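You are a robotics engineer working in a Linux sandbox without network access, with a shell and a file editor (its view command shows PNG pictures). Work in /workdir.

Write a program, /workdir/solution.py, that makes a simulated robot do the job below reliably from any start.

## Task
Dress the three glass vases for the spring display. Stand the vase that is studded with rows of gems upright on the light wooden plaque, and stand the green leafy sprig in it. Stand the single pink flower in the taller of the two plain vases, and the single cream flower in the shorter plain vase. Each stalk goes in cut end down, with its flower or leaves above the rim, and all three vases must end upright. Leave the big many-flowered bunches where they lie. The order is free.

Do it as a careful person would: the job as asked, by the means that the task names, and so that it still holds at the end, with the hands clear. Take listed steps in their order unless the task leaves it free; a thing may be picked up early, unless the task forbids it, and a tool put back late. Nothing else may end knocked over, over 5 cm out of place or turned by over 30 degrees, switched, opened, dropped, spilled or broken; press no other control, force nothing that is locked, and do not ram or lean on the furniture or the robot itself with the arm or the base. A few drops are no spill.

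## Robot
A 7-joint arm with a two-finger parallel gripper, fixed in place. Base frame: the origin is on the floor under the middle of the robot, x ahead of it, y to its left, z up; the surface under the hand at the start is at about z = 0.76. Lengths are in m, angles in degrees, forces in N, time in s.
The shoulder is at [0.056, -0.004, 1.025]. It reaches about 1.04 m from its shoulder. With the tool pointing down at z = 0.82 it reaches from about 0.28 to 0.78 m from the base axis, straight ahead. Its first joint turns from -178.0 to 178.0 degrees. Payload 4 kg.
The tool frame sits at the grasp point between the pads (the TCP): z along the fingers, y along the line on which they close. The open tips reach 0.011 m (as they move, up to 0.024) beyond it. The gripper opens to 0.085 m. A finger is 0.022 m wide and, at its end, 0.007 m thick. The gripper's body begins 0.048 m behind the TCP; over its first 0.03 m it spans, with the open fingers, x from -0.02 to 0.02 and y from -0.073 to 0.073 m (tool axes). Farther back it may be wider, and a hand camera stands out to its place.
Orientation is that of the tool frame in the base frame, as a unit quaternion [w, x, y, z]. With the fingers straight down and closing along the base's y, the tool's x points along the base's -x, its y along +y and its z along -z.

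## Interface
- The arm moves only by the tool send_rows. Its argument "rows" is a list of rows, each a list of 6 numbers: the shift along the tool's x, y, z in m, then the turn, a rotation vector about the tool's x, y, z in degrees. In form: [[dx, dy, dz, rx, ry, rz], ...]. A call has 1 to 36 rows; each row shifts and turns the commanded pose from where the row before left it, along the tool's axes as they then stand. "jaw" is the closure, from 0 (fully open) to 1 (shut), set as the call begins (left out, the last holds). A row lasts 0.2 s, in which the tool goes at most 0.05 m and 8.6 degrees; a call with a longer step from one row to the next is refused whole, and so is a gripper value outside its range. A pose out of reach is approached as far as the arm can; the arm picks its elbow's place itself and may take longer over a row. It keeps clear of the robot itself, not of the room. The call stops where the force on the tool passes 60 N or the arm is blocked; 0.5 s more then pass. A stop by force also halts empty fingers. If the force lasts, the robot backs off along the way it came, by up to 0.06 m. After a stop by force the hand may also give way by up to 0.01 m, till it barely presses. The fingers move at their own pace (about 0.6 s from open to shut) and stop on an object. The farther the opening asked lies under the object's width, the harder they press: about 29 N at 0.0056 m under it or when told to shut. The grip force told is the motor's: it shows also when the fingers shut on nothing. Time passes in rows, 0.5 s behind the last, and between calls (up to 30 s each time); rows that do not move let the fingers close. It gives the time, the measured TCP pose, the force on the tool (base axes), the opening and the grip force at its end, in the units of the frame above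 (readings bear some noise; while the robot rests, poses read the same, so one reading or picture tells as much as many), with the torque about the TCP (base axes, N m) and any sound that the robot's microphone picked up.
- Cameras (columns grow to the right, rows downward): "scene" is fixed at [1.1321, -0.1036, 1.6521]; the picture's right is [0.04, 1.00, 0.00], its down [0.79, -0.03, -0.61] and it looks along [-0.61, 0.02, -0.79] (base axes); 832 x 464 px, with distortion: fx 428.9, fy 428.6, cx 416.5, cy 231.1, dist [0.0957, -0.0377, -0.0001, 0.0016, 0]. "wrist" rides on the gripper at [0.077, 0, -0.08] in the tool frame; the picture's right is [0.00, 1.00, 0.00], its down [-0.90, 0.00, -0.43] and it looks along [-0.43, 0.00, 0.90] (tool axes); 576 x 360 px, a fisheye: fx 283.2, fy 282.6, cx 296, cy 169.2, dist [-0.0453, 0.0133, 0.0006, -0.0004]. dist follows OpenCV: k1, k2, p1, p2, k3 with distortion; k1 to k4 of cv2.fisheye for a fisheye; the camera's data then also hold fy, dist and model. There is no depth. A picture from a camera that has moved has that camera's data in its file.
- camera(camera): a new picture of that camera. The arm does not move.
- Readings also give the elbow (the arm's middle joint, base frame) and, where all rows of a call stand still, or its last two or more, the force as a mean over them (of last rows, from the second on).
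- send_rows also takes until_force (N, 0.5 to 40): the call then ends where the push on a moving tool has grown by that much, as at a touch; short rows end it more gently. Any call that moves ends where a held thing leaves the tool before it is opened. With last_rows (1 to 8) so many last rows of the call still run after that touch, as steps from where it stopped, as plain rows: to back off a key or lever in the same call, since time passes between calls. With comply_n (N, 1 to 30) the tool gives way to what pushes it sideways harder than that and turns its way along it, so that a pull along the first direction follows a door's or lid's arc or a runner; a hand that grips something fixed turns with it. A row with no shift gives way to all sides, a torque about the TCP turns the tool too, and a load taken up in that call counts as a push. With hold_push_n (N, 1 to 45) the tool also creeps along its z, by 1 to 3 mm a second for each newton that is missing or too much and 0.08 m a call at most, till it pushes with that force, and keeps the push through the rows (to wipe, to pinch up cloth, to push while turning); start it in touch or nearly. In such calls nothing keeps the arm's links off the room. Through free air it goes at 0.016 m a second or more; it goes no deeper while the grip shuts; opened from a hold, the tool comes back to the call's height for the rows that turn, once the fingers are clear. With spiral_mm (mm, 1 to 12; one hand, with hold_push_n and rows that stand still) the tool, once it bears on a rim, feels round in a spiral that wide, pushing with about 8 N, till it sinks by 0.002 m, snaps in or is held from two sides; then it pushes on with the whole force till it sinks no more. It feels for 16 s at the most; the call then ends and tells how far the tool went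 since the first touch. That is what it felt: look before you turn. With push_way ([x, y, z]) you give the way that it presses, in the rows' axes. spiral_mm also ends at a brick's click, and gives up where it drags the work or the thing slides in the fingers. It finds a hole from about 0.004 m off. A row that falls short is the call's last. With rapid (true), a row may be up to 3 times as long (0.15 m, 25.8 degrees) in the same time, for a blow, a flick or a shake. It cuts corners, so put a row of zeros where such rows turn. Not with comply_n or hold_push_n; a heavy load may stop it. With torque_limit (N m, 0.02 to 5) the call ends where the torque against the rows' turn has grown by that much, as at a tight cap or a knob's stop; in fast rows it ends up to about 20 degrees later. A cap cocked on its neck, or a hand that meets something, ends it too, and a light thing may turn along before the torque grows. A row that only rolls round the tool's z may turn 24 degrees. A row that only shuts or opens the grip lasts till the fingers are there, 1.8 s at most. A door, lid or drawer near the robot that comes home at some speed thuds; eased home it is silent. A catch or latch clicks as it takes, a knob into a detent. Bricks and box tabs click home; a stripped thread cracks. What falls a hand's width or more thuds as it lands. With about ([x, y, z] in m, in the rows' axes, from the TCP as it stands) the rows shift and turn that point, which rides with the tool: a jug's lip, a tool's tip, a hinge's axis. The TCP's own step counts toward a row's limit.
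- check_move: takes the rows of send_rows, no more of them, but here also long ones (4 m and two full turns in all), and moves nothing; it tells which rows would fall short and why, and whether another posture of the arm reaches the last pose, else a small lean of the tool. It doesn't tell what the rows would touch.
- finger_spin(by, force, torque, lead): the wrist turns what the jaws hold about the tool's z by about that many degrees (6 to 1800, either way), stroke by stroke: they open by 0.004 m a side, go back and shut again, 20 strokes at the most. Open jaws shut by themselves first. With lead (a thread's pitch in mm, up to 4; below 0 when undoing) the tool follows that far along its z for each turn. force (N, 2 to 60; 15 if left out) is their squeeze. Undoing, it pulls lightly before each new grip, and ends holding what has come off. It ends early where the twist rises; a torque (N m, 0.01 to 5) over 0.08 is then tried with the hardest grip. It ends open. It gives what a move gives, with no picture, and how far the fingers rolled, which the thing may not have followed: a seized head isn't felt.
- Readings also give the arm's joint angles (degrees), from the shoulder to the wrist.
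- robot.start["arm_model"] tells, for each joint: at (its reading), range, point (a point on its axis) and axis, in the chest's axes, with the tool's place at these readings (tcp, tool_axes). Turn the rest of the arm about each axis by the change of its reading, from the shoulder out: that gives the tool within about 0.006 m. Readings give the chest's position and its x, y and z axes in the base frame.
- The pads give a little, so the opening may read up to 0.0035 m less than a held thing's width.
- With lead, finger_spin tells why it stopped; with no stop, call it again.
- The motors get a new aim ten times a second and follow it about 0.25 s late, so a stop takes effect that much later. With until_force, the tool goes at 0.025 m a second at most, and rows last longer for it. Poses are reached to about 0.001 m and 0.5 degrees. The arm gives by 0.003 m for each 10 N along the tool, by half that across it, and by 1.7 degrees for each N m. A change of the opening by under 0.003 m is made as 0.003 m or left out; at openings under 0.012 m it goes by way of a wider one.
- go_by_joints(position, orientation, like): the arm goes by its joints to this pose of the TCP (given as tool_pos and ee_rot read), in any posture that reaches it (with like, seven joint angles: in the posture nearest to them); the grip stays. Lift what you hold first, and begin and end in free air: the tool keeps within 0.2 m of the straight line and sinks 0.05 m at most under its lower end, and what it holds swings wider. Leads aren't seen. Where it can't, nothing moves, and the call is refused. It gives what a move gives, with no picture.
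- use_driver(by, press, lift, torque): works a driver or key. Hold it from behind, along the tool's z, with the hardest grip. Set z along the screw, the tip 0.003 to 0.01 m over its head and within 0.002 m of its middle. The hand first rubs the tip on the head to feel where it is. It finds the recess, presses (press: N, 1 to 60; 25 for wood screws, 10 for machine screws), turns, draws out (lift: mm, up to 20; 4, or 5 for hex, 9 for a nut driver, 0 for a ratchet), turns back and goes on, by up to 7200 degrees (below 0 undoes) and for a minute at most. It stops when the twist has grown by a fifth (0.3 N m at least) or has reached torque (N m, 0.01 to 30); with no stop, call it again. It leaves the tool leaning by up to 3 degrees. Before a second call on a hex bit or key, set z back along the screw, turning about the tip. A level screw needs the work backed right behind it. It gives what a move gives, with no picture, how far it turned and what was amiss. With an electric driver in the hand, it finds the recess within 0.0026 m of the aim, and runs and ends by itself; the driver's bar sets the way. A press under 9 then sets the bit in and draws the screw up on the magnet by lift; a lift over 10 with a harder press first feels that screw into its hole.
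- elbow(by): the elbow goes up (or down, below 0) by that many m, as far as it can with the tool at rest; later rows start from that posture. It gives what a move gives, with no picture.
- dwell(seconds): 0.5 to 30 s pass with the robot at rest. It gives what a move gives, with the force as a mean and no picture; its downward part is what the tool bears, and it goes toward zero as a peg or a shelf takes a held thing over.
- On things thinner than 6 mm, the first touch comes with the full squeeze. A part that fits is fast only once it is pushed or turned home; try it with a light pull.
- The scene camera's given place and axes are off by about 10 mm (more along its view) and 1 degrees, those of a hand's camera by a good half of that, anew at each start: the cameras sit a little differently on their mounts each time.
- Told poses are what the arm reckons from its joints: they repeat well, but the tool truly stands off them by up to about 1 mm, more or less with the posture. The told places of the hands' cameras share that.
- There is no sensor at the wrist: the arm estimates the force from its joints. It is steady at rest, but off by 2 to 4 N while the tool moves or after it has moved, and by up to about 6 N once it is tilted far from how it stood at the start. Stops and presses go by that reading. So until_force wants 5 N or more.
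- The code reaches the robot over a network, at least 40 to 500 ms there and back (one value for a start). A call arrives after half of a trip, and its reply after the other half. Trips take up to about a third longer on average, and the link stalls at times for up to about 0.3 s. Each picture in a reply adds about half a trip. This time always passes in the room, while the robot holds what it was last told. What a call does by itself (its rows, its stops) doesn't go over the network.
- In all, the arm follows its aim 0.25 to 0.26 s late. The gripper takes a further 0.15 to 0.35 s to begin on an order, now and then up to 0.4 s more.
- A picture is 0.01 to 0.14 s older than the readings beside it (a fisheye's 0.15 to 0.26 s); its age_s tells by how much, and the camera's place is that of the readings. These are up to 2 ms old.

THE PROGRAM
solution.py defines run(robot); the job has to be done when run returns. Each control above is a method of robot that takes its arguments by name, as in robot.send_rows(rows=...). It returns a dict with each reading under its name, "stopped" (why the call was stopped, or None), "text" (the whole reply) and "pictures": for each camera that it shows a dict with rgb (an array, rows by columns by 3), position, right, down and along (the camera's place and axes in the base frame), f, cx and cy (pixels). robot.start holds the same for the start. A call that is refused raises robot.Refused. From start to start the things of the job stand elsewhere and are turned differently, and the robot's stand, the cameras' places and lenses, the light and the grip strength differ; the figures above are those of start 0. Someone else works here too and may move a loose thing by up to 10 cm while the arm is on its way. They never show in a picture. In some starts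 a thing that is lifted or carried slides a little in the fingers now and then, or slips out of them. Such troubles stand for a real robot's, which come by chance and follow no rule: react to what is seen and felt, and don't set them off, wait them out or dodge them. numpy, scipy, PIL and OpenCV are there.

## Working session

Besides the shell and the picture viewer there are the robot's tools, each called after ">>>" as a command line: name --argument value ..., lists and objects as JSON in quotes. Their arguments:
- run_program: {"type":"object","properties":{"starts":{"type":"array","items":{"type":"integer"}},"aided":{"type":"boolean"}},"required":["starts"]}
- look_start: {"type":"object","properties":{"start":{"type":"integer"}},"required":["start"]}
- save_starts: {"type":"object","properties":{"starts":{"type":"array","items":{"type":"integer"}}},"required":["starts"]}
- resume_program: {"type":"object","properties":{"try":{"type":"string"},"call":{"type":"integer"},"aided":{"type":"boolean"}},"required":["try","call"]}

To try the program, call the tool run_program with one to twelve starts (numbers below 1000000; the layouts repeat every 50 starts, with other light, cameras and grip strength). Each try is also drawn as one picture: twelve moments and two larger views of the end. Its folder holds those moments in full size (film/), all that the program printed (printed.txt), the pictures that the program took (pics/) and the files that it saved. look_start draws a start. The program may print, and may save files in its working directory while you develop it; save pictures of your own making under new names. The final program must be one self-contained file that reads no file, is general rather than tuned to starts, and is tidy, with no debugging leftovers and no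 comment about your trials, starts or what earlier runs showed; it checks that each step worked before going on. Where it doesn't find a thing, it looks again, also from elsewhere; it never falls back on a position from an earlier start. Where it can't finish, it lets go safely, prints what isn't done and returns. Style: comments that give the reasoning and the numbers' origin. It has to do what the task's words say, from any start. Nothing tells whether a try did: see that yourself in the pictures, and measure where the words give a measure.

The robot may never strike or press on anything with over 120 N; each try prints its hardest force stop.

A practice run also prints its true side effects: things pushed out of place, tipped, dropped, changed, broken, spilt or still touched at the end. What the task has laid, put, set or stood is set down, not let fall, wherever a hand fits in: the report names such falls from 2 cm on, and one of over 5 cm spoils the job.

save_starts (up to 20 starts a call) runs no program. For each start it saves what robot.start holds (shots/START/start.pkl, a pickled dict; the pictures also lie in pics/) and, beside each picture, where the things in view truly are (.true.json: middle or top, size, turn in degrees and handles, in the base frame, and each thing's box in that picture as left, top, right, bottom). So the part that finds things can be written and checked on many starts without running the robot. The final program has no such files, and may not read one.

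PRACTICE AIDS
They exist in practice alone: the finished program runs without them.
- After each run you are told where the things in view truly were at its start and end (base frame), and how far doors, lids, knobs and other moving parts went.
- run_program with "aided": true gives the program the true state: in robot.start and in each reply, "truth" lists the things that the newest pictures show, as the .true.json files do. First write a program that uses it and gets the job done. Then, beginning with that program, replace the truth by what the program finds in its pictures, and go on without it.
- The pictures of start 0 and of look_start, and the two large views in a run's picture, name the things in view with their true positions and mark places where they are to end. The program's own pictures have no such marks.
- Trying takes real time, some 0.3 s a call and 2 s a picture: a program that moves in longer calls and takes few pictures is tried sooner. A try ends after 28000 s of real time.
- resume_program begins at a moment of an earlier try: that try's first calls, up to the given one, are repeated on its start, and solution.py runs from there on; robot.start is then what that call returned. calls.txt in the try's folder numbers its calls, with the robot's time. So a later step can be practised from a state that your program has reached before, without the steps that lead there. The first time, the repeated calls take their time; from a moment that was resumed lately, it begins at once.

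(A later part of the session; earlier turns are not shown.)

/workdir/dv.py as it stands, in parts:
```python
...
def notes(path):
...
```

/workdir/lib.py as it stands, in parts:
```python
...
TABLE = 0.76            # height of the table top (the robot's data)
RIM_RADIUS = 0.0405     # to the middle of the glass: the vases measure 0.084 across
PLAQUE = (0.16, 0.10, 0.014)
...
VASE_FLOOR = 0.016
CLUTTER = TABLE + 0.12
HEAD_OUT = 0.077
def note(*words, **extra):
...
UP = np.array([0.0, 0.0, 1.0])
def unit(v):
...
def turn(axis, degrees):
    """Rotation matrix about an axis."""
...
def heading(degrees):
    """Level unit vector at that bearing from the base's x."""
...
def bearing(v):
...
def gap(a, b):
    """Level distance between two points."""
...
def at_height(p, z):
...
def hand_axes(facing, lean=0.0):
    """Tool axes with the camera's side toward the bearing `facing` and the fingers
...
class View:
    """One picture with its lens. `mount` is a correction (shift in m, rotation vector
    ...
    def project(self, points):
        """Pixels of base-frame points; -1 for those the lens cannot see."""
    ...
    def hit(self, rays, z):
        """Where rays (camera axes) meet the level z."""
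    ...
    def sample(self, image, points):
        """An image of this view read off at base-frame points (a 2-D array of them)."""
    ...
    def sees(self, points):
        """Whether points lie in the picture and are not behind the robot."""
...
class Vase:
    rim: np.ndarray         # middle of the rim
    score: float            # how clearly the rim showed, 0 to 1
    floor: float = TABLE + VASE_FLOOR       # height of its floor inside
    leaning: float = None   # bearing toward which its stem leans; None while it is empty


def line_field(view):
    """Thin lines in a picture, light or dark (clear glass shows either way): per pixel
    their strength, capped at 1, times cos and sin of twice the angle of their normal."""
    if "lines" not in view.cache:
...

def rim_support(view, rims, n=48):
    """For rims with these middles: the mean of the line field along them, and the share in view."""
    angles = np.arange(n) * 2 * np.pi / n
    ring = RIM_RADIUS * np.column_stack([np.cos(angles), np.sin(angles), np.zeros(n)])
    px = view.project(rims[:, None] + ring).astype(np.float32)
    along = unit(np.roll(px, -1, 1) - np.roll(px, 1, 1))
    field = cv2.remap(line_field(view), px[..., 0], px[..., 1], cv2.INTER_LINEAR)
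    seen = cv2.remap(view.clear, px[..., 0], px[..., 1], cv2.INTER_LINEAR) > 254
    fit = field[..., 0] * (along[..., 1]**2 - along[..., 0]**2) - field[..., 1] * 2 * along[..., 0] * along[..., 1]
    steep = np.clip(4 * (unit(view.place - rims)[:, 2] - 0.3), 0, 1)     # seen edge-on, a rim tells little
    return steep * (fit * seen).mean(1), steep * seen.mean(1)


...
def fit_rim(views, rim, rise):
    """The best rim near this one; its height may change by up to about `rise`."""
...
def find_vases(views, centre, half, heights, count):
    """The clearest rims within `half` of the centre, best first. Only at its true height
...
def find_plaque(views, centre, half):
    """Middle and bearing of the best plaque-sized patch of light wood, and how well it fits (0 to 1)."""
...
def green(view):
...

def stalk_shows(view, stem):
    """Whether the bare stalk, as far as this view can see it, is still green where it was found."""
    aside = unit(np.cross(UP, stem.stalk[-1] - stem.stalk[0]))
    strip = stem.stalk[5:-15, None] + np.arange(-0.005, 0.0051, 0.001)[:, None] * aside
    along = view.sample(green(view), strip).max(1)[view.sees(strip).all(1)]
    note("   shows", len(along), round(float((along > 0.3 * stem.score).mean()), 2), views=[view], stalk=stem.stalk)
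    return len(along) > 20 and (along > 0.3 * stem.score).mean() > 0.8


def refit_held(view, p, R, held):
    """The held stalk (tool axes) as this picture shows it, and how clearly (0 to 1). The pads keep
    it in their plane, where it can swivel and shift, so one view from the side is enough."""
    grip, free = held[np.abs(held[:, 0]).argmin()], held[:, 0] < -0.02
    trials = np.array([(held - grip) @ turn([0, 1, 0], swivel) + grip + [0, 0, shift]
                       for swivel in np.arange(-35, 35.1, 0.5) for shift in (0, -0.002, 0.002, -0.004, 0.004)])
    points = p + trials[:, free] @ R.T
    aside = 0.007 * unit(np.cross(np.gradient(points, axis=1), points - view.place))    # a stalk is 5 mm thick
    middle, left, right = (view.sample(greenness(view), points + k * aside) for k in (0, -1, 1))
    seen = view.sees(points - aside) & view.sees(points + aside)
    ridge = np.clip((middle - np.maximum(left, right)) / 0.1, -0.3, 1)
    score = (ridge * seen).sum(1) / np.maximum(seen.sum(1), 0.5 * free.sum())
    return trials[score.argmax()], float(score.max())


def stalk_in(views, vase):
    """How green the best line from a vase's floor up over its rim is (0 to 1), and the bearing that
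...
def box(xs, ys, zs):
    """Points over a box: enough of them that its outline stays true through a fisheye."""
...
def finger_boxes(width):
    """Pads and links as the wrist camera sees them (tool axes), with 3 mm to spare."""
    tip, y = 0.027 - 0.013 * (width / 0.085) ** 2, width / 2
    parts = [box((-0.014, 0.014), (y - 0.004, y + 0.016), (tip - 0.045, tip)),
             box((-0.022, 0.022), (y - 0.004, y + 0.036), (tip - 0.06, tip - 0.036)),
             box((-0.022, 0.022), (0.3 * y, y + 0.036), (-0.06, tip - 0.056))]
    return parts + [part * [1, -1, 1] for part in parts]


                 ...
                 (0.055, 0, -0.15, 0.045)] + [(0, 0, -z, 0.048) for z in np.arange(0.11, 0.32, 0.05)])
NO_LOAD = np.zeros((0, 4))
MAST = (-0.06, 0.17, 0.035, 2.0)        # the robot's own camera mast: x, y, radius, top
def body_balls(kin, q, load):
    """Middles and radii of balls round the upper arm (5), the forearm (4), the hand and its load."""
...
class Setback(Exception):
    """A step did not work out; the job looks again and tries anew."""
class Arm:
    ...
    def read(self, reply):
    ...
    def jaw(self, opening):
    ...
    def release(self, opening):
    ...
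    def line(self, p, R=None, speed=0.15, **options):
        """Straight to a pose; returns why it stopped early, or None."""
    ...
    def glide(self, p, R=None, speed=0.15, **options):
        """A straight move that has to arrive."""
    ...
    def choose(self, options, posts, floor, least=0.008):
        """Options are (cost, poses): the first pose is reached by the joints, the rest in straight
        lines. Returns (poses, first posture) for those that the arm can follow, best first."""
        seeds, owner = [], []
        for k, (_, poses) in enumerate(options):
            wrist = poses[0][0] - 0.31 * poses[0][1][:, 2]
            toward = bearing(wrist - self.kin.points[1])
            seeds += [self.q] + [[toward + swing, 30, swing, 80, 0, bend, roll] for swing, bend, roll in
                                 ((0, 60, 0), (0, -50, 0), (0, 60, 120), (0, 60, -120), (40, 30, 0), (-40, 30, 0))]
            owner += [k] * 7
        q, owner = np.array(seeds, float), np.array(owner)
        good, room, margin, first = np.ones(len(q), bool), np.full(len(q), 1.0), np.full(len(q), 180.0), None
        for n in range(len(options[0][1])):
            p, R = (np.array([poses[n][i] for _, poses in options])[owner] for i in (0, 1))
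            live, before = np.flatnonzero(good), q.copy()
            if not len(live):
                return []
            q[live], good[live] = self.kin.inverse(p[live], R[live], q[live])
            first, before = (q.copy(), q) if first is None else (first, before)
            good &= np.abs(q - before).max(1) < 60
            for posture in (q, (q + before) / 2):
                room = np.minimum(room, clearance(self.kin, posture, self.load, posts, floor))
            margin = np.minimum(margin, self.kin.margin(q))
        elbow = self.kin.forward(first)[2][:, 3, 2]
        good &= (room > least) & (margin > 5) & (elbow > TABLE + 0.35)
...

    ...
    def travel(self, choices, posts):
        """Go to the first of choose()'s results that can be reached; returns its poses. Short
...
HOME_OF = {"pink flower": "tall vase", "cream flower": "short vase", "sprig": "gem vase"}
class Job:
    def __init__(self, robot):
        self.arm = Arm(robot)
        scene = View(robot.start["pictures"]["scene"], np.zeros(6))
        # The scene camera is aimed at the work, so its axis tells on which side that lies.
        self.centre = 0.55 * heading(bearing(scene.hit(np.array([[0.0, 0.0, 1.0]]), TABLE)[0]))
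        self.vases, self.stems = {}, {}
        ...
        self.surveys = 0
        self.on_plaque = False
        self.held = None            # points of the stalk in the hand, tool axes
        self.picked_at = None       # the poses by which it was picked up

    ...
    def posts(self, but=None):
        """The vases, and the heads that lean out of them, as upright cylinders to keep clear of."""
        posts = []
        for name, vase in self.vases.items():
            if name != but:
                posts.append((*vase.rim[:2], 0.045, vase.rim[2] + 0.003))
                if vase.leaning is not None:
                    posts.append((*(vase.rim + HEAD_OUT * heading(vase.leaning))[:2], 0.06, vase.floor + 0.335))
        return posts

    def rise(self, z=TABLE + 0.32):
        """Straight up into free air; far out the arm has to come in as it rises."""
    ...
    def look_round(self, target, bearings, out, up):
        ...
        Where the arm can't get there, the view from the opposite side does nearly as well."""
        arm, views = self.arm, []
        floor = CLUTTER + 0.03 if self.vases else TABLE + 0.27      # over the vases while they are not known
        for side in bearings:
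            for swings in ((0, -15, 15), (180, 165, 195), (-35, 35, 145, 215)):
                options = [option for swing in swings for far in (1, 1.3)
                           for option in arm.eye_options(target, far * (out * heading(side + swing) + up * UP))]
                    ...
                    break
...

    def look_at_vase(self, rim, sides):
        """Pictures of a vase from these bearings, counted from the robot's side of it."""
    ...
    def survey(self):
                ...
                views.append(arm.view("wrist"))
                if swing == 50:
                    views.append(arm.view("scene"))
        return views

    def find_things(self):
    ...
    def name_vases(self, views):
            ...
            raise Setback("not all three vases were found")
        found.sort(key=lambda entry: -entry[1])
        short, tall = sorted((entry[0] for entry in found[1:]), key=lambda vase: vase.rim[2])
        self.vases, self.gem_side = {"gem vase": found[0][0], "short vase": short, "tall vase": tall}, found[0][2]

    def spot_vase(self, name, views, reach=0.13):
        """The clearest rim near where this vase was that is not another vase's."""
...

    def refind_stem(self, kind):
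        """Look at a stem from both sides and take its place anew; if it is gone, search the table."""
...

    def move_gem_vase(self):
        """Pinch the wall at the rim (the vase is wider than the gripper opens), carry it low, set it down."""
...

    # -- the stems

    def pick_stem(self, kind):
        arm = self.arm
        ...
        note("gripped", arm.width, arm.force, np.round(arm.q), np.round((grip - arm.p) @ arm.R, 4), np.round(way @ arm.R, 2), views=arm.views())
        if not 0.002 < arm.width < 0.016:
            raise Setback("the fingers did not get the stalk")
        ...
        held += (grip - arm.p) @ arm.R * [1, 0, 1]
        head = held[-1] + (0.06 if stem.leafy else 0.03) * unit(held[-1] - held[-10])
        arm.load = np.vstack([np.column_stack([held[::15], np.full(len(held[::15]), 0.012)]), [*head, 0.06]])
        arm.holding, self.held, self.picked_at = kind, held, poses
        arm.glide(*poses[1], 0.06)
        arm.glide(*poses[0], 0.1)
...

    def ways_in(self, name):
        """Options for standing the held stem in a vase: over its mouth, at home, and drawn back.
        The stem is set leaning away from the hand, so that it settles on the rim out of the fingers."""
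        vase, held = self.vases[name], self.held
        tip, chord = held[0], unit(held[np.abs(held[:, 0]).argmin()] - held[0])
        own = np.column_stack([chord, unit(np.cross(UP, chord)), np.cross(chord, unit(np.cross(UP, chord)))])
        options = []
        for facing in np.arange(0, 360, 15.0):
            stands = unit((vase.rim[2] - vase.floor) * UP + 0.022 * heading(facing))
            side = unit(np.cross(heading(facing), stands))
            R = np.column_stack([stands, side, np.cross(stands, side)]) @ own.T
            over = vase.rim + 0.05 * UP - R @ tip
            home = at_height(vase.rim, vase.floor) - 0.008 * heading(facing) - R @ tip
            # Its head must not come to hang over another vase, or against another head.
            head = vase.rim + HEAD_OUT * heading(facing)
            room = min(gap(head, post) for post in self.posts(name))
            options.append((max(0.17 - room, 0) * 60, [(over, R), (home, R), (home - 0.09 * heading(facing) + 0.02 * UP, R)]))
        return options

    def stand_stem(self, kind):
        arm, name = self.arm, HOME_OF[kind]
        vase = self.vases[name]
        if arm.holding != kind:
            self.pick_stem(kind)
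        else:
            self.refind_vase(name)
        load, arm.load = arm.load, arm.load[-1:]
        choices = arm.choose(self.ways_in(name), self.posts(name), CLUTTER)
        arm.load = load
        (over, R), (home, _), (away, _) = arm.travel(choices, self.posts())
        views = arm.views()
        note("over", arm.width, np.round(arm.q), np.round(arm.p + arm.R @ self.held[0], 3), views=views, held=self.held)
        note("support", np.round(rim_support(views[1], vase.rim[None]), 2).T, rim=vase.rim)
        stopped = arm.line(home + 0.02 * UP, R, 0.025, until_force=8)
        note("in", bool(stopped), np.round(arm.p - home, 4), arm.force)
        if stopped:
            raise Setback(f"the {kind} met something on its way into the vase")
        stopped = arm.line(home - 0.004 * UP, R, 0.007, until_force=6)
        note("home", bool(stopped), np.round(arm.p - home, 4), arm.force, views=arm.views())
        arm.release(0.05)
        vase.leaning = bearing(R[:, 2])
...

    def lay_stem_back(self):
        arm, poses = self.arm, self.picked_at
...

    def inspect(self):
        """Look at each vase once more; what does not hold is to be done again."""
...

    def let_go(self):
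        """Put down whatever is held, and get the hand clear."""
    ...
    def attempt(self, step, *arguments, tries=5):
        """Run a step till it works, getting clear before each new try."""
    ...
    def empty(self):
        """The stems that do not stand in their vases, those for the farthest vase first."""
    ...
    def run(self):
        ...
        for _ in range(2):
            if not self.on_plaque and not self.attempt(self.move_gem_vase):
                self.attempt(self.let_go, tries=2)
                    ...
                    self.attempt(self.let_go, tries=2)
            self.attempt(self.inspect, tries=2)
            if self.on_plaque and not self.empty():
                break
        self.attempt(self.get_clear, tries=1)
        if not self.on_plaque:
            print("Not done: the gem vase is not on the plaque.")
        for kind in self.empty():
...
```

View /workdir/v/a.png

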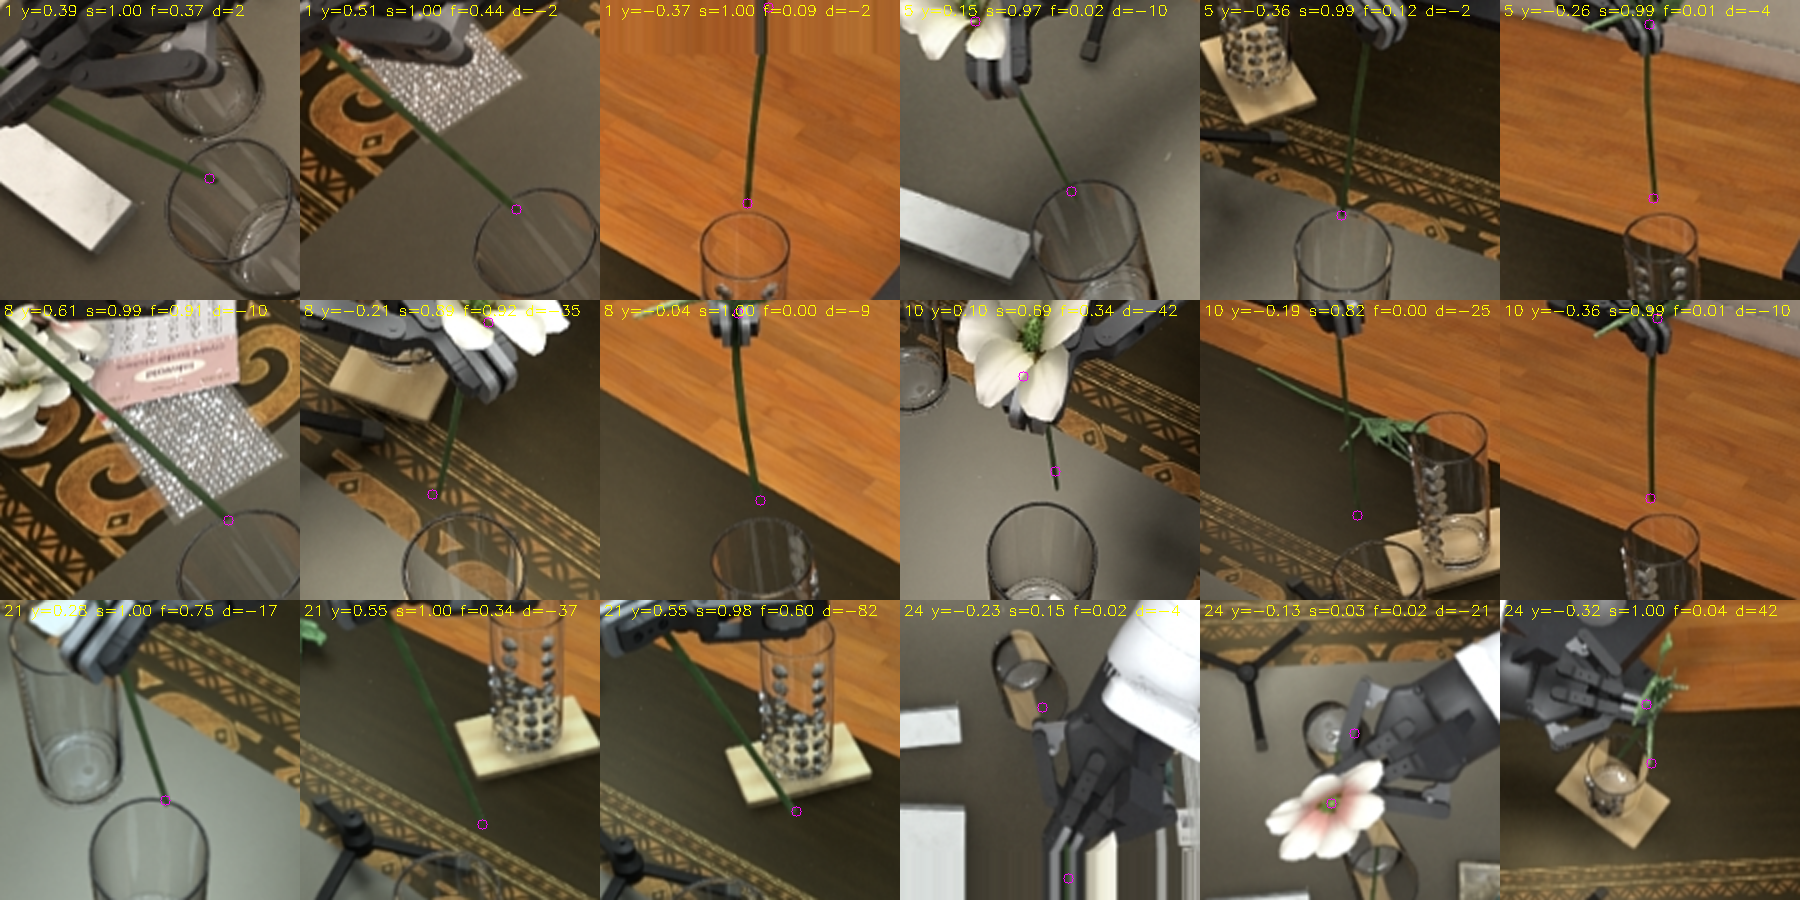

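```bash
cd /workdir && python3 - <<'E'
p='parts/34_stems.py'; t=open(p).read()
t=t.replace("ridge = np.clip((middle - np.maximum(left, right)) / 0.1, -0.3, 1)","ridge = middle - np.maximum(left, right)\n    ridge = np.maximum(ridge / (np.abs(ridge) + 0.08), -0.2)       # levels off, so that the whole length counts")
t=t.replace('''def stalk_shows(view, stem):
    """Whether the bare stalk, as far as this view can see it, is still green where it was found."""
    aside = unit(np.cross(UP, stem.stalk[-1] - stem.stalk[0]))
    strip = stem.stalk[5:-15, None] + np.arange(-0.005, 0.0051, 0.001)[:, None] * aside
    along = view.sample(green(view), strip).max(1)[view.sees(strip).all(1)]
    note("   shows", len(along), round(float((along > 0.3 * stem.score).mean()), 2), views=[view], stalk=stem.stalk)
    return len(along) > 20 and (along > 0.3 * stem.score).mean() > 0.8
''','''def stalk_shows(view, stem):
    """Whether the bare stalk, as far as this view can see it, is still green where it was found."""
    aside = unit(np.cross(UP, stem.stalk[-1] - stem.stalk[0]))
    strip = stem.stalk[5:-15, None] + np.arange(-0.005, 0.0051, 0.001)[:, None] * aside
    along = view.sample(green(view), strip).max(1)[view.sees(strip).all(1)]
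    note("   shows", len(along), round(float((along > 0.3 * stem.score).mean()), 2), views=[view], stalk=stem.stalk)
    return len(along) > 20 and (along > 0.3 * stem.score).mean() > 0.85
''')
open(p,'w').write(t)

p='parts/45_body.py'; t=open(p).read()
t=t.replace('''    return parts + [part * [1, -1, 1] for part in parts]
''','''    palm = box((-0.022, 0.022), (-0.04, 0.04), (-0.06, -0.046))
    return parts + [part * [1, -1, 1] for part in parts] + [palm]
''')
t=t.replace('''NO_LOAD =''','''# The hand's back, which is its underside when it holds a stalk upright: pads, links and box.
HAND_BACK = np.vstack([box((-0.011, -0.011), (-0.033, 0.033), (-0.02, 0.024)),
                       box((-0.02, -0.02), (-0.06, 0.06), (-0.078, -0.03)),
                       box((-0.065, -0.065), (-0.03, 0.03), (-0.12, -0.078))])
NO_LOAD =''')
t+='''

def in_sight(view, points, middles, radii):
    """Whether points lie in a camera's picture with none of these balls in front of them."""
    ray, off = unit(view.place - points)[:, None], middles - points[:, None]
    along = (off * ray).sum(-1, keepdims=True)
    hidden = (along[..., 0] > 0) & (np.linalg.norm(off - along * ray, axis=-1) < radii)
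    return view.sees(points[None])[0] & ~hidden.any(1)
'''
open(p,'w').write(t)

p='parts/30_vases.py'; t=open(p).read()
t=t.replace('''    floor: float = TABLE + VASE_FLOOR       # height of its floor inside
''','''    base: float = TABLE     # height of what it stands on
''')
t=t.replace('''None while it is empty
''','''None while it is empty

    @property
    def floor(self):
        return self.base + VASE_FLOOR
''')
t=t.replace('''def rim_support(view, rims, n=48):
    """For rims with these middles: the mean of the line field along them, and the share in view."""
    angles = np.arange(n) * 2 * np.pi / n
    ring = RIM_RADIUS * np.column_stack([np.cos(angles), np.sin(angles), np.zeros(n)])
    px = view.project(rims[:, None] + ring).astype(np.float32)
''','''RING = RIM_RADIUS * np.array([heading(angle) for angle in np.arange(0, 360, 7.5)])


def rim_support(view, rims):
    """For rims with these middles: the mean of the line field along them, and the share in view."""
    px = view.project(rims[:, None] + RING).astype(np.float32)
''')
open(p,'w').write(t)

p='parts/60_job.py'; t=open(p).read()
t=t.replace('''        scene = View(robot.start["pictures"]["scene"], np.zeros(6))
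        # The scene camera is aimed at the work, so its axis tells on which side that lies.
        self.centre = 0.55 * heading(bearing(scene.hit(''','''        self.scene = View(robot.start["pictures"]["scene"], self.arm.mounts["scene"])
        # The scene camera is aimed at the work, so its axis tells on which side that lies.
        self.centre = 0.55 * heading(bearing(self.scene.hit(''')
t=t.replace('''            if name != but:
                posts.append((*vase.rim[:2], 0.045, vase.rim[2] + 0.003))
                if vase.leaning is not None:
                    posts.append((*(vase.rim + HEAD_OUT * heading(vase.leaning))[:2], 0.06, vase.floor + 0.335))
''','''            if name != but:
                posts.append((*vase.rim[:2], 0.045, vase.rim[2] + 0.004))
            if vase.leaning is not None:
                posts.append((*(vase.rim + HEAD_OUT * heading(vase.leaning))[:2], 0.06, vase.floor + 0.335))
''')
t=t.replace('''        arm, views = self.arm, []
        shift = (0, -12, 12)[self.surveys % 3]
        self.surveys += 1
        self.rise(TABLE + 0.42)
''','''        arm, shift = self.arm, (0, -12, 12)[self.surveys % 3]
        self.surveys += 1
        self.rise(TABLE + 0.42)
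        views = [arm.view("scene")]
''')
t=t.replace('''                if swing == 50:
                    views.append(arm.view("scene"))
        return views
''','''        return views + [arm.view("scene")]
''')
t=t.replace('''        found.sort(key=lambda entry: -entry[1])
        short, tall = sorted((entry[0] for entry in found[1:]), key=lambda vase: vase.rim[2])
''','''        found.sort(key=lambda entry: -entry[1])
        short, tall = sorted((entry[0] for entry in found[1:]), key=lambda vase: vase.rim[2])
        if found[0][1] < 1.3 * found[1][1] or tall.rim[2] - short.rim[2] < 0.015:
            raise Setback("the vases could not be told apart")
''')
a=t.index('    def spot_vase'); b=t.index('    def refind_stem')
t=t[:a]+'''    def spot_vase(self, name, views):
        """The vase where these pictures show it within 0.13 m of its last place, or None.
        Rims score 0.4 to 0.7, the table's pattern less; a flower may hide part of a rim."""
        vase = self.vases[name]
        others = [other.rim for other in self.vases.values() if other is not vase]
        seen = []
        for base in (TABLE, TABLE + PLAQUE[2])[:1 + (name == "gem vase")]:
            for found in find_vases(views, vase.rim, 0.13, [vase.rim[2] - vase.base + base], 3):
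                if found.score > (0.24 if gap(found.rim, vase.rim) < 0.012 else 0.38) and all(gap(found.rim, o) > 0.05 for o in others):
                    seen.append(Vase(found.rim, found.score, base, vase.leaning))
        seen.sort(key=lambda found: -found.score)
        note("spot", name, [(np.round(v.rim - vase.rim, 3).tolist(), round(v.score, 2)) for v in seen[:2]], views=views, rim=vase.rim)
        return seen[0] if seen else None

    def check_vase(self, name):
        """Look at a vase from two sides: take its place anew, and see whether a stem stands in it."""
        for sides in ((-55, 55), (-90, 0, 90)):
            views = self.look_at_vase(self.vases[name].rim, sides) + [self.arm.view("scene")]
            vase = self.spot_vase(name, views) if len(views) > 2 else None
            if vase:
                score, leaning = stalk_in(views[:-1], vase)
                vase.leaning = leaning if score > 0.42 else None
                self.vases[name] = vase
                if name == "gem vase":
                    self.spot_plaque(views)
                return vase
        raise Setback(f"the {name} is not to be seen upright")

    def spot_plaque(self, views):
        plaque, _, fit = find_plaque(views, self.plaque, 0.15)
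        note("plaque", np.round(plaque, 3), round(fit, 2))
        if fit > 0.35:
            self.plaque = plaque

'''+t[b:]
a=t.index('    def move_gem_vase'); b=t.index('    # -- the stems')
t=t[:a]+'''    def on_plaque(self):
        """The foot (0.076 across) is wholly on the plaque (0.1 wide) within 0.012 of its middle."""
        vase = self.vases["gem vase"]
        return vase.base > TABLE and gap(vase.rim, self.plaque) < 0.012

    def move_gem_vase(self):
        """Pinch the wall at the rim (the vase is wider than the gripper opens), carry it low, set it down."""
        arm, name = self.arm, "gem vase"
        vase = self.check_vase(name)
        if self.on_plaque():
            return
        carried = vase.rim[2] - vase.base + TABLE + PLAQUE[2] + 0.026       # room to slide in the fingers
        options = []
        for side in np.arange(0, 360, 15.0):
            if abs((side - self.gem_side + 180) % 360 - 180) > 85:
                wall, onto = RIM_RADIUS * heading(side) - 0.008 * UP, at_height(self.plaque, carried)
                options += [(0.0, [(p + wall, hand_axes(facing)) for p in (vase.rim + 0.12 * UP, vase.rim, onto, onto + 0.1 * UP)])
                            for facing in (side + 90, side - 90)]
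        arm.jaw(0.036)
        poses = arm.travel(arm.choose(options, self.posts(name), TABLE + 0.1), self.posts())
        R, wall = poses[1][1], poses[1][0] - vase.rim
        for height, speed in ((0.045, 0.15), (0.0, 0.03)):
            seen = self.spot_vase(name, arm.views())
            if not seen or gap(seen.rim, vase.rim) > 0.009:
                raise Setback("the gem vase is no longer where it was")
            arm.glide(vase.rim + wall + height * UP, R, speed, until_force=10)
        arm.jaw(0.012)
        arm.jaw(0.0)
        note("pinched", arm.width, arm.force)
        if not 0.002 < arm.width < 0.012:
            raise Setback("the fingers did not get the vase's wall")
        arm.holding = name
        try:
            arm.glide(at_height(arm.p, carried + wall[2]), R, 0.04)
            note("lifted", arm.width, arm.force, views=arm.views())
            for _ in range(3):
                arm.glide(at_height(self.plaque + wall, arm.p[2]), R, 0.08)
                self.spot_plaque(arm.views())
                if gap(self.plaque + wall, arm.p) < 0.006:
                    break
            self.set_vase_down()
        finally:
            vase.rim = at_height(arm.p - wall, vase.rim[2])
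        self.check_vase(name)
        if not self.on_plaque():
            raise Setback("the gem vase does not stand on the middle of the plaque")

    def set_vase_down(self):
        arm = self.arm
        stopped = arm.line(arm.p - 0.05 * UP, speed=0.007, until_force=7)
        note("down", bool(stopped), arm.p[2] - self.vases["gem vase"].rim[2], arm.force)
        arm.release(0.03)
        arm.glide(arm.p + 0.12 * UP, speed=0.1)

'''+t[b:]
t=t.replace("        self.on_plaque = False\n","")
t=t.replace("if not 0.002 < arm.width < 0.016:","if not 0.002 < arm.width < 0.011:")
t=t.replace('''        arm.load = np.vstack([np.column_stack([held[::15], np.full(len(held[::15]), 0.012)]), [*head, 0.06]])
        arm.holding, self.held, self.picked_at = kind, held, poses
''','''        arm.holding, self.picked_at = kind, poses
        self.hold(held)
''')
t=t.replace('''        head = held[-1] + (0.06 if stem.leafy else 0.03) * unit(held[-1] - held[-10])
''','')
t=t.replace('''    def pick_stem(self, kind):''','''    def hold(self, held):
        """Record the stalk's place in the hand, and wrap it and its head or leaves in balls."""
        head = held[-1] + (0.06 if self.arm.holding == "sprig" else 0.03) * unit(held[-1] - held[-10])
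        self.held = held
        self.arm.load = np.vstack([np.column_stack([held[::15], np.full(len(held[::15]), 0.008)]), [*head, 0.06]])

    def pick_stem(self, kind):''')
a=t.index('    def ways_in'); b=t.index('    def lay_stem_back')
t=t[:a]+'''    def ways_in(self, name):
        """Options for standing the held stem in a vase. Their poses: shown to the scene camera,
        cut end over the mouth, dipped into it, righted, at home, and the hand drawn back."""
        vase, held = self.vases[name], self.held
        tip, chord = held[0], unit(held[np.abs(held[:, 0]).argmin()] - held[0])
        own = np.column_stack([chord, unit(np.cross(UP, chord)), np.cross(chord, unit(np.cross(UP, chord)))])
        options = []
        for facing, (foot, rest) in itertools.product(np.arange(0, 360, 15.0), ((0.008, 0.014), (0.017, 0.025))):
            # It is set leaning away from the hand, so that it settles on the rim out of the fingers.
            ahead = heading(facing)
            stands = unit((vase.rim[2] - vase.floor) * UP + (foot + rest) * ahead)
            side = unit(np.cross(ahead, stands))
            R = np.column_stack([stands, side, np.cross(stands, side)]) @ own.T
            home = at_height(vase.rim, vase.floor) - foot * ahead - R @ tip
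            back = home + HAND_BACK @ R.T - vase.rim
            short = (0.006 - back[np.hypot(back[:, 0], back[:, 1]) < 0.048, 2]).max(initial=0.0)
            if short > 0.012:       # the hand would meet the rim with the cut end that far off the floor
                continue
            home = home + short * UP
            # Its head must not come to hang over another vase, or against another head.
            room = min(gap(vase.rim + HEAD_OUT * ahead, post) for post in self.posts(name))
            for roll, nearer in itertools.product((0, -20, 20, -38, 38), (0.0, 0.15)):
                # Rolled aside, the stalk shows to a camera overhead; else nearer the middle of its picture.
                tilted = turn(ahead, roll) @ R
                over = vase.rim + 0.04 * UP - tilted @ tip
                shown = over + nearer * (unit(self.centre - at_height(vase.rim, 0)) + 0.2 * UP)
                sideways = abs(unit(shown + tilted @ tip - self.scene.place) @ tilted[:, 1])
                if sideways > 0.35:
                    cost = max(0.17 - room, 0) * 60 + short * 150 + foot * 20 + abs(roll) / 80 + nearer * 20 + max(0.6 - sideways, 0) * 5
                    options.append((cost, [(shown, tilted), (over, tilted), (over - 0.055 * UP, tilted),
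                                           (vase.rim - 0.03 * UP - R @ tip, R), (home, R), (home - 0.09 * ahead + 0.02 * UP, R)]))
        return options

    def show_stem(self, name):
        """Bring the held stem to where the scene camera sees its stalk; returns the poses from there on."""
        arm, load = self.arm, self.arm.load

        def shows(choice):
            (p, R), balls = choice[0][0], body_balls(arm.kin, choice[1], load[-1:])
            return in_sight(self.scene, p + self.held[:80:4] @ R.T, balls[0][0], balls[1]).mean() > 0.75

        arm.load = load[-1:]        # the stalk is meant to come near the vase
        choices = arm.choose(self.ways_in(name), self.posts(name), CLUTTER)
        arm.load = load
        choices = list(itertools.islice(filter(shows, choices), 8))
        if not choices:
            self.lay_stem_back()
            raise Setback(f"no way into the {name} with this grip")
        return arm.travel(choices, self.posts())

    def swivel(self):
        """Measure the held stalk anew; returns how far its cut end has moved (None if it can't
        be made out), and the picture."""
        view = self.arm.view("scene")
        held, score = refit_held(view, self.arm.p, self.arm.R, self.held)
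        moved = float(np.linalg.norm(held[0] - self.held[0]))
        note("swivel", round(score, 2), np.round(held[0] - self.held[0], 3), np.round(self.arm.q), views=[view], held=self.held)
        if score < 0.25:
            return None, view
        self.hold(held)
        return moved, view

    def stand_stem(self, kind):
        arm, name = self.arm, HOME_OF[kind]
        vase = self.check_vase(name)
        if arm.holding != kind:
            if vase.leaning is not None:
                return
            self.pick_stem(kind)
        vase.leaning = None
        for _ in range(5):
            _, over, dipped, righted, (home, R), (away, _) = self.show_stem(name)
            moved, view = self.swivel()
            if moved is None:
                raise Setback(f"the {kind} does not show in the hand")
            if moved < 0.007:
                break
        else:
            raise Setback(f"the {kind} keeps sliding in the fingers")
        seen, share = fit_rim([view], vase.rim, 0), rim_support(view, vase.rim[None])[1][0]
        note("rim", np.round(seen.rim - vase.rim, 3), round(seen.score, 2), round(share, 2))
        if share > 0.6 and (seen.score < 0.25 or gap(seen.rim, vase.rim) > 0.009):
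            raise Setback(f"the {name} is no longer where it was")
        arm.glide(*over, 0.08)
        arm.glide(*dipped, 0.025, until_force=7)
        if (self.swivel()[0] or 0) > 0.014:
            raise Setback(f"the {kind} slid in the fingers at the vase's mouth")
        arm.glide(*righted, 0.06)
        arm.glide(home + 0.02 * UP, R, 0.025, until_force=8)
        stopped = arm.line(home - 0.003 * UP, R, 0.007, until_force=6)
        note("home", bool(stopped), np.round(arm.p - home, 4), arm.force, views=arm.views())
        arm.release(0.05)
        vase.leaning = bearing(home - away)
        arm.glide(away, R, 0.06)
        arm.line(away - 0.05 * heading(vase.leaning) + 0.16 * UP, R)
        if self.check_vase(name).leaning is None:
            raise Setback(f"the {kind} does not stand in the {name}")

'''+t[b:]
a=t.index('    def inspect'); b=t.index('    def let_go')
t=t[:a]+t[b:]
t=t.replace('''            if not self.on_plaque and not self.attempt(self.move_gem_vase):''','''            if not self.on_plaque() and not self.attempt(self.move_gem_vase):''')
t=t.replace('''            self.attempt(self.inspect, tries=2)
            if self.on_plaque and not self.empty():''','''            for name in list(self.vases):       # later steps may have undone earlier ones
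                self.attempt(self.check_vase, name, tries=2)
            if self.on_plaque() and not self.empty():''')
t=t.replace("        if not self.on_plaque:\n","        if not self.on_plaque():\n")
open(p,'w').write(t)
p='parts/50_arm.py'; t=open(p).read()
t=t.replace('''        seeds, owner = [], []
''','''        if not options:
            return []
        seeds, owner = [], []
''')
open(p,'w').write(t)
E
./build.sh dev_tail.py && cat > t12.py <<'E'
# offline: can each vase of each saved start be served with the stalk in sight of the scene camera?
from dv import *
import lib,sys
from mont import load
log=notes('runs/009_start5'); H=[e['extra']['held'] for e in log if e['words'][0]=='lifted' and 'held' in e['extra']]
class R0:
    Refused=Exception
    def __init__(s,st): s.start=st
for s in map(int,sys.argv[1:]):
    st=load(s); job=Job(R0(st)); T={}
    for cam in ('scene','wrist'):
        for t in json.load(open(f'shots/{s}/pics/000_{cam}.true.json'))['things']: T[{'medium vase':'short vase'}.get(t['name'],t['name'])]=np.array(t.get('centre',t.get('top')))
    V={'gem vase':Vase(at_height(T['wooden plaque'],0.956),1,TABLE+0.014)}
    if 'short vase' in T: V['short vase']=Vase(at_height(T['short vase'],0.948),1)
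    if 'tall vase' in T: V['tall vase']=Vase(at_height(T['tall vase'],0.983),1)
    job.vases=V; out=[]
    order=sorted([k for k in HOME_OF if HOME_OF[k] in V],key=lambda k:-np.hypot(*V[HOME_OF[k]].rim[:2]))
    for kind in order:
        name=HOME_OF[kind]; res=[]
        for piv in (0,10,20):
            held=H[{'cream flower':0,'pink flower':1,'sprig':2}[kind]]; g=held[np.abs(held[:,0]).argmin()]
            job.arm.holding=kind; job.hold((held-g)@turn([0,1,0],piv)+g); assert piv==0 or job.held[0,2]<held[0,2]
            job.arm.travel=lambda ch,posts: ch[0]; job.lay_stem_back=lambda:None
            t0=time.time()
            try:
                poses,q=job.show_stem(name)
                roll=np.degrees(np.arcsin(poses[0][1][2,1]-poses[4][1][2,1])); fac=bearing(poses[4][0]-poses[5][0])
                res.append('f%+4d r%+3d%s'%((fac-bearing(V[name].rim)+180)%360-180,roll,'N' if gap(poses[0][0],poses[1][0])>0.01 else ' '))
                if piv==0: lean=fac
            except Setback: res.append('  NONE    ')
        V[name].leaning=lean; out.append(name[0]+':'+','.join(res))
    print(s,' | '.join(out),'%.1fs'%(time.time()-t0),flush=True)
E
(python3 t12.py $(seq 0 19) > v/o1.txt 2>&1 &  python3 t12.py $(seq 20 39) > v/o2.txt 2>&1; wait); cat v/o1.txt v/o2.txt | tr -s ' '
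```

```text
0 t:f -49 r-20 ,f -49 r-20 ,f -49 r-20 | g:f -71 r +0 ,f -71 r +0 , NONE 0.0s
1 s:f +3 r-19 ,f -11 r-19 ,f -11 r-19 | g:f +89 r+19 ,f +89 r+19 , NONE 0.0s
2 t:f +42 r-20 ,f -32 r +0 ,f -17 r +0 | g:f +54 r-20 ,f +54 r-20 , NONE 0.0s
3 t:f -21 r+37 ,f -36 r+37 ,f -36 r+37 | s:f -31 r+20 ,f -46 r+20 ,f -46 r+20 | g:f -99 r-20 ,f -84 r-20 , NONE 0.0s
4 t:f +32 r +0 ,f +47 r +0 ,f +2 r-20 | s:f +31 r +0 ,f +46 r +0 ,f +16 r +0 | g:f +49 r +0 ,f +64 r +0 , NONE 0.0s
5 s:f +17 r-19 ,f +17 r-19 ,f +32 r-19 | t:f +55 r+19 ,f +55 r+19 ,f +55 r+19 | g:f -63 r +0 ,f -63 r +0 , NONE 0.0s
6 s:f +21 r+20 ,f +6 r+38 ,f +6 r+20 | t:f -41 r-20 ,f -41 r-20 ,f -41 r-20 | g:f +81 r+19 ,f +81 r+19 , NONE 0.0s
7 t:f +19 r+37 ,f -10 r-38 ,f -10 r-38 | s:f -13 r-19 ,f -13 r-19 ,f -28 r-19 | g:f +77 r +0 ,f +77 r +0 , NONE 0.0s
8 t:f +16 r +0 ,f +1 r +0 ,f -13 r +0 | s:f +72 r+20 ,f +72 r+20 ,f -32 r-37 | g:f -66 r-20 ,f -66 r-20 , NONE 0.0s
9 s:f -9 r-19 ,f -24 r-19 ,f -24 r-19 | t:f -28 r +0 ,f -28 r +0 ,f -28 r-20 | g:f +95 r+19 ,f +95 r+19 , NONE 0.0s
10 s:f +9 r-37 ,f +9 r-37 ,f -35 r-19 | t:f -17 r +0 ,f -32 r +0 ,f -17 r +0 | g:f -51 r +0 ,f -51 r +0 , NONE 0.0s
11 t:f +65 r+19 ,f +65 r+19 ,f -54 r +0 | g:f +93 r+19 ,f +93 r+19 , NONE 0.0s
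12 s:f +7 r-37 ,f -7 r+38 ,f -22 r+38 | t:f +23 r+37 ,f +23 r+37 ,f -6 r+37 | g:f +67 r-38 ,f +67 r-38 , NONE 0.0s
13 s:f +47 r+20 ,f +47 r+20 ,f +47 r+20 | g:f +69 r +0 ,f +69 r +0 , NONE 0.0s
14 t:f +10 r+37 ,f -19 r+37 ,f -19 r+37 | s:f +19 r+20 ,f -25 r+20 ,f -25 r+20 | g:f +88 r+19 ,f +88 r+19 , NONE 0.0s
15 t:f +29 r +0 ,f +29 r +0 ,f +29 r +0 | s:f -8 r-19 ,f -23 r-19 ,f -23 r-19 | g:f +91 r+19 ,f +91 r+19 , NONE 0.0s
16 s:f -21 r+38 ,f -36 r+38 ,f -51 r+20 | g:f -67 r+36 ,f -82 r+36 , NONE 0.0s
17 t:f +32 r +0 ,f +32 r-20 ,f +47 r +0 | s:f +42 r-19 ,f +57 r-19 ,f +57 r-19 | g:f+104 r+19 ,f+104 r+19 , NONE 0.0s
18 s:f +12 r-37 ,f -2 r+38 ,f -17 r+38 | t:f +12 r+37 ,f +12 r+37 ,f +12 r+37 | g:f +83 r+19 ,f +98 r+19 , NONE 0.0s
19 s:f +22 r-37 ,f +7 r+38 ,f -22 r+38 | g:f +56 r-38 ,f +71 r-38 , NONE 0.0s
20 s:f +18 r+38 ,f +48 r-37 ,f +33 r+38 | g:f +53 r+19 ,f +83 r+36 , NONE 0.0s
21 s:f -21 r-19 ,f -21 r-19 ,f -21 r-19 | t:f -11 r-20 ,f -41 r +0 ,f -26 r +0 | g:f -61 r +0 ,f -61 r +0 , NONE 0.0s
22 s:f +38 r+38 ,f +53 r+38 ,f +53 r+38 | t:f +68 r+37 ,f +68 r+37 ,f +68 r+37 | g:f +78 r+19 ,f +78 r+19 , NONE 0.0s
23 t:f +12 r-38 ,f -17 r-38 ,f -2 r-38 | s:f +73 r+20 ,f +73 r+20 ,f -31 r-37 | g:f +84 r+19 ,f +84 r+19 , NONE 0.0s
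24 t:f -34 r+37 ,f -49 r+37 ,f -49 r+37 | g:f -82 r+36 ,f -97 r-20 , NONE 0.0s
25 s:f +33 r-19 ,f -11 r-19 ,f -11 r-19 | t:f +41 r +0 ,f +41 r +0 ,f +41 r +0 | g:f +64 r-38 ,f +64 r-38 , NONE 0.0s
26 s:f +26 r-19 ,f +26 r-19 ,f +41 r-19 | t:f +37 r-38 ,f +52 r-20 ,f +52 r+37 | g:f +63 r-38 ,f +93 r+19 , NONE 0.0s
27 s:f -12 r-19 ,f -12 r-19 ,f -27 r-19 | g:f +83 r+19 ,f +83 r+19 , NONE 0.0s
28 s:f -7 r-19 ,f -7 r-19 ,f -7 r-19 | t:f +4 r +0 ,f +4 r +0 ,f +4 r +0 | g:f +54 r-20 ,f +69 r-20 , NONE 0.0s
29 t:f +56 r+19 ,f +71 r+19 ,f +71 r+19 | g:f +91 r +0 ,f +91 r +0 , NONE 0.0s
30 t:f -7 r-20 ,f -22 r-20 ,f -7 r-20 | s:f +66 r+20 ,f +66 r+20 ,f -53 r-19 | g:f +84 r+19 ,f +84 r+19 , NONE 0.0s
31 t:f +7 r-38 ,f +7 r+37 ,f -7 r-38 | s:f +6 r+20 ,f +6 r+38 ,f -23 r+38 | g:f +88 r+19 ,f +88 r+19 , NONE 0.0s
32 t:f +50 r +0 ,f +65 r +0 ,f +5 r-20 | g:f +70 r +0 ,f +70 r +0 , NONE 0.0s
33 t:f +48 r+19 ,f +48 r+19 ,f +33 r+19 | s:f +77 r +0 ,f +77 r +0 ,f +77 r +0 | g:f +81 r-20 ,f +81 r-20 , NONE 0.0s
34 t:f -6 r-20 ,f -51 r-20 ,f -51 r-20 | g:f -73 r-20 ,f -88 r-20 , NONE 0.0s
35 t:f -19 r-20 ,f -19 r-20 ,f -19 r-20 | s:f +0 r-19 ,f +0 r-19 ,f +0 r-19 | g:f +89 r +0 ,f +89 r +0 , NONE 0.0s
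36 s:f +7 r-37 ,f -7 r-37 ,f -22 r-37 | t:f +5 r-20 ,f -9 r-20 ,f -24 r-38 | g:f +72 r-38 ,f+102 r+19 , NONE 0.0s
37 s:f +52 r+20 ,f +52 r+20 ,f +52 r+20 | t:f +58 r +0 ,f +73 r +0 ,f +73 r +0 | g:f +81 r +0 ,f +81 r +0 , NONE 0.0s
38 s:f +19 r-19 ,f +34 r-19 ,f -10 r-19 | t:f +38 r +0 ,f +38 r +0 ,f -6 r +0 | g:f +66 r-38 ,f +66 r-38 , NONE 0.0s
39 s:f -9 r-19 ,f +20 r-19 ,f -9 r-19 | t:f -18 r-20 ,f +56 r +0 ,f -33 r-38 | g:f +54 r-20 ,f +54 r-20 , NONE 0.0s
```

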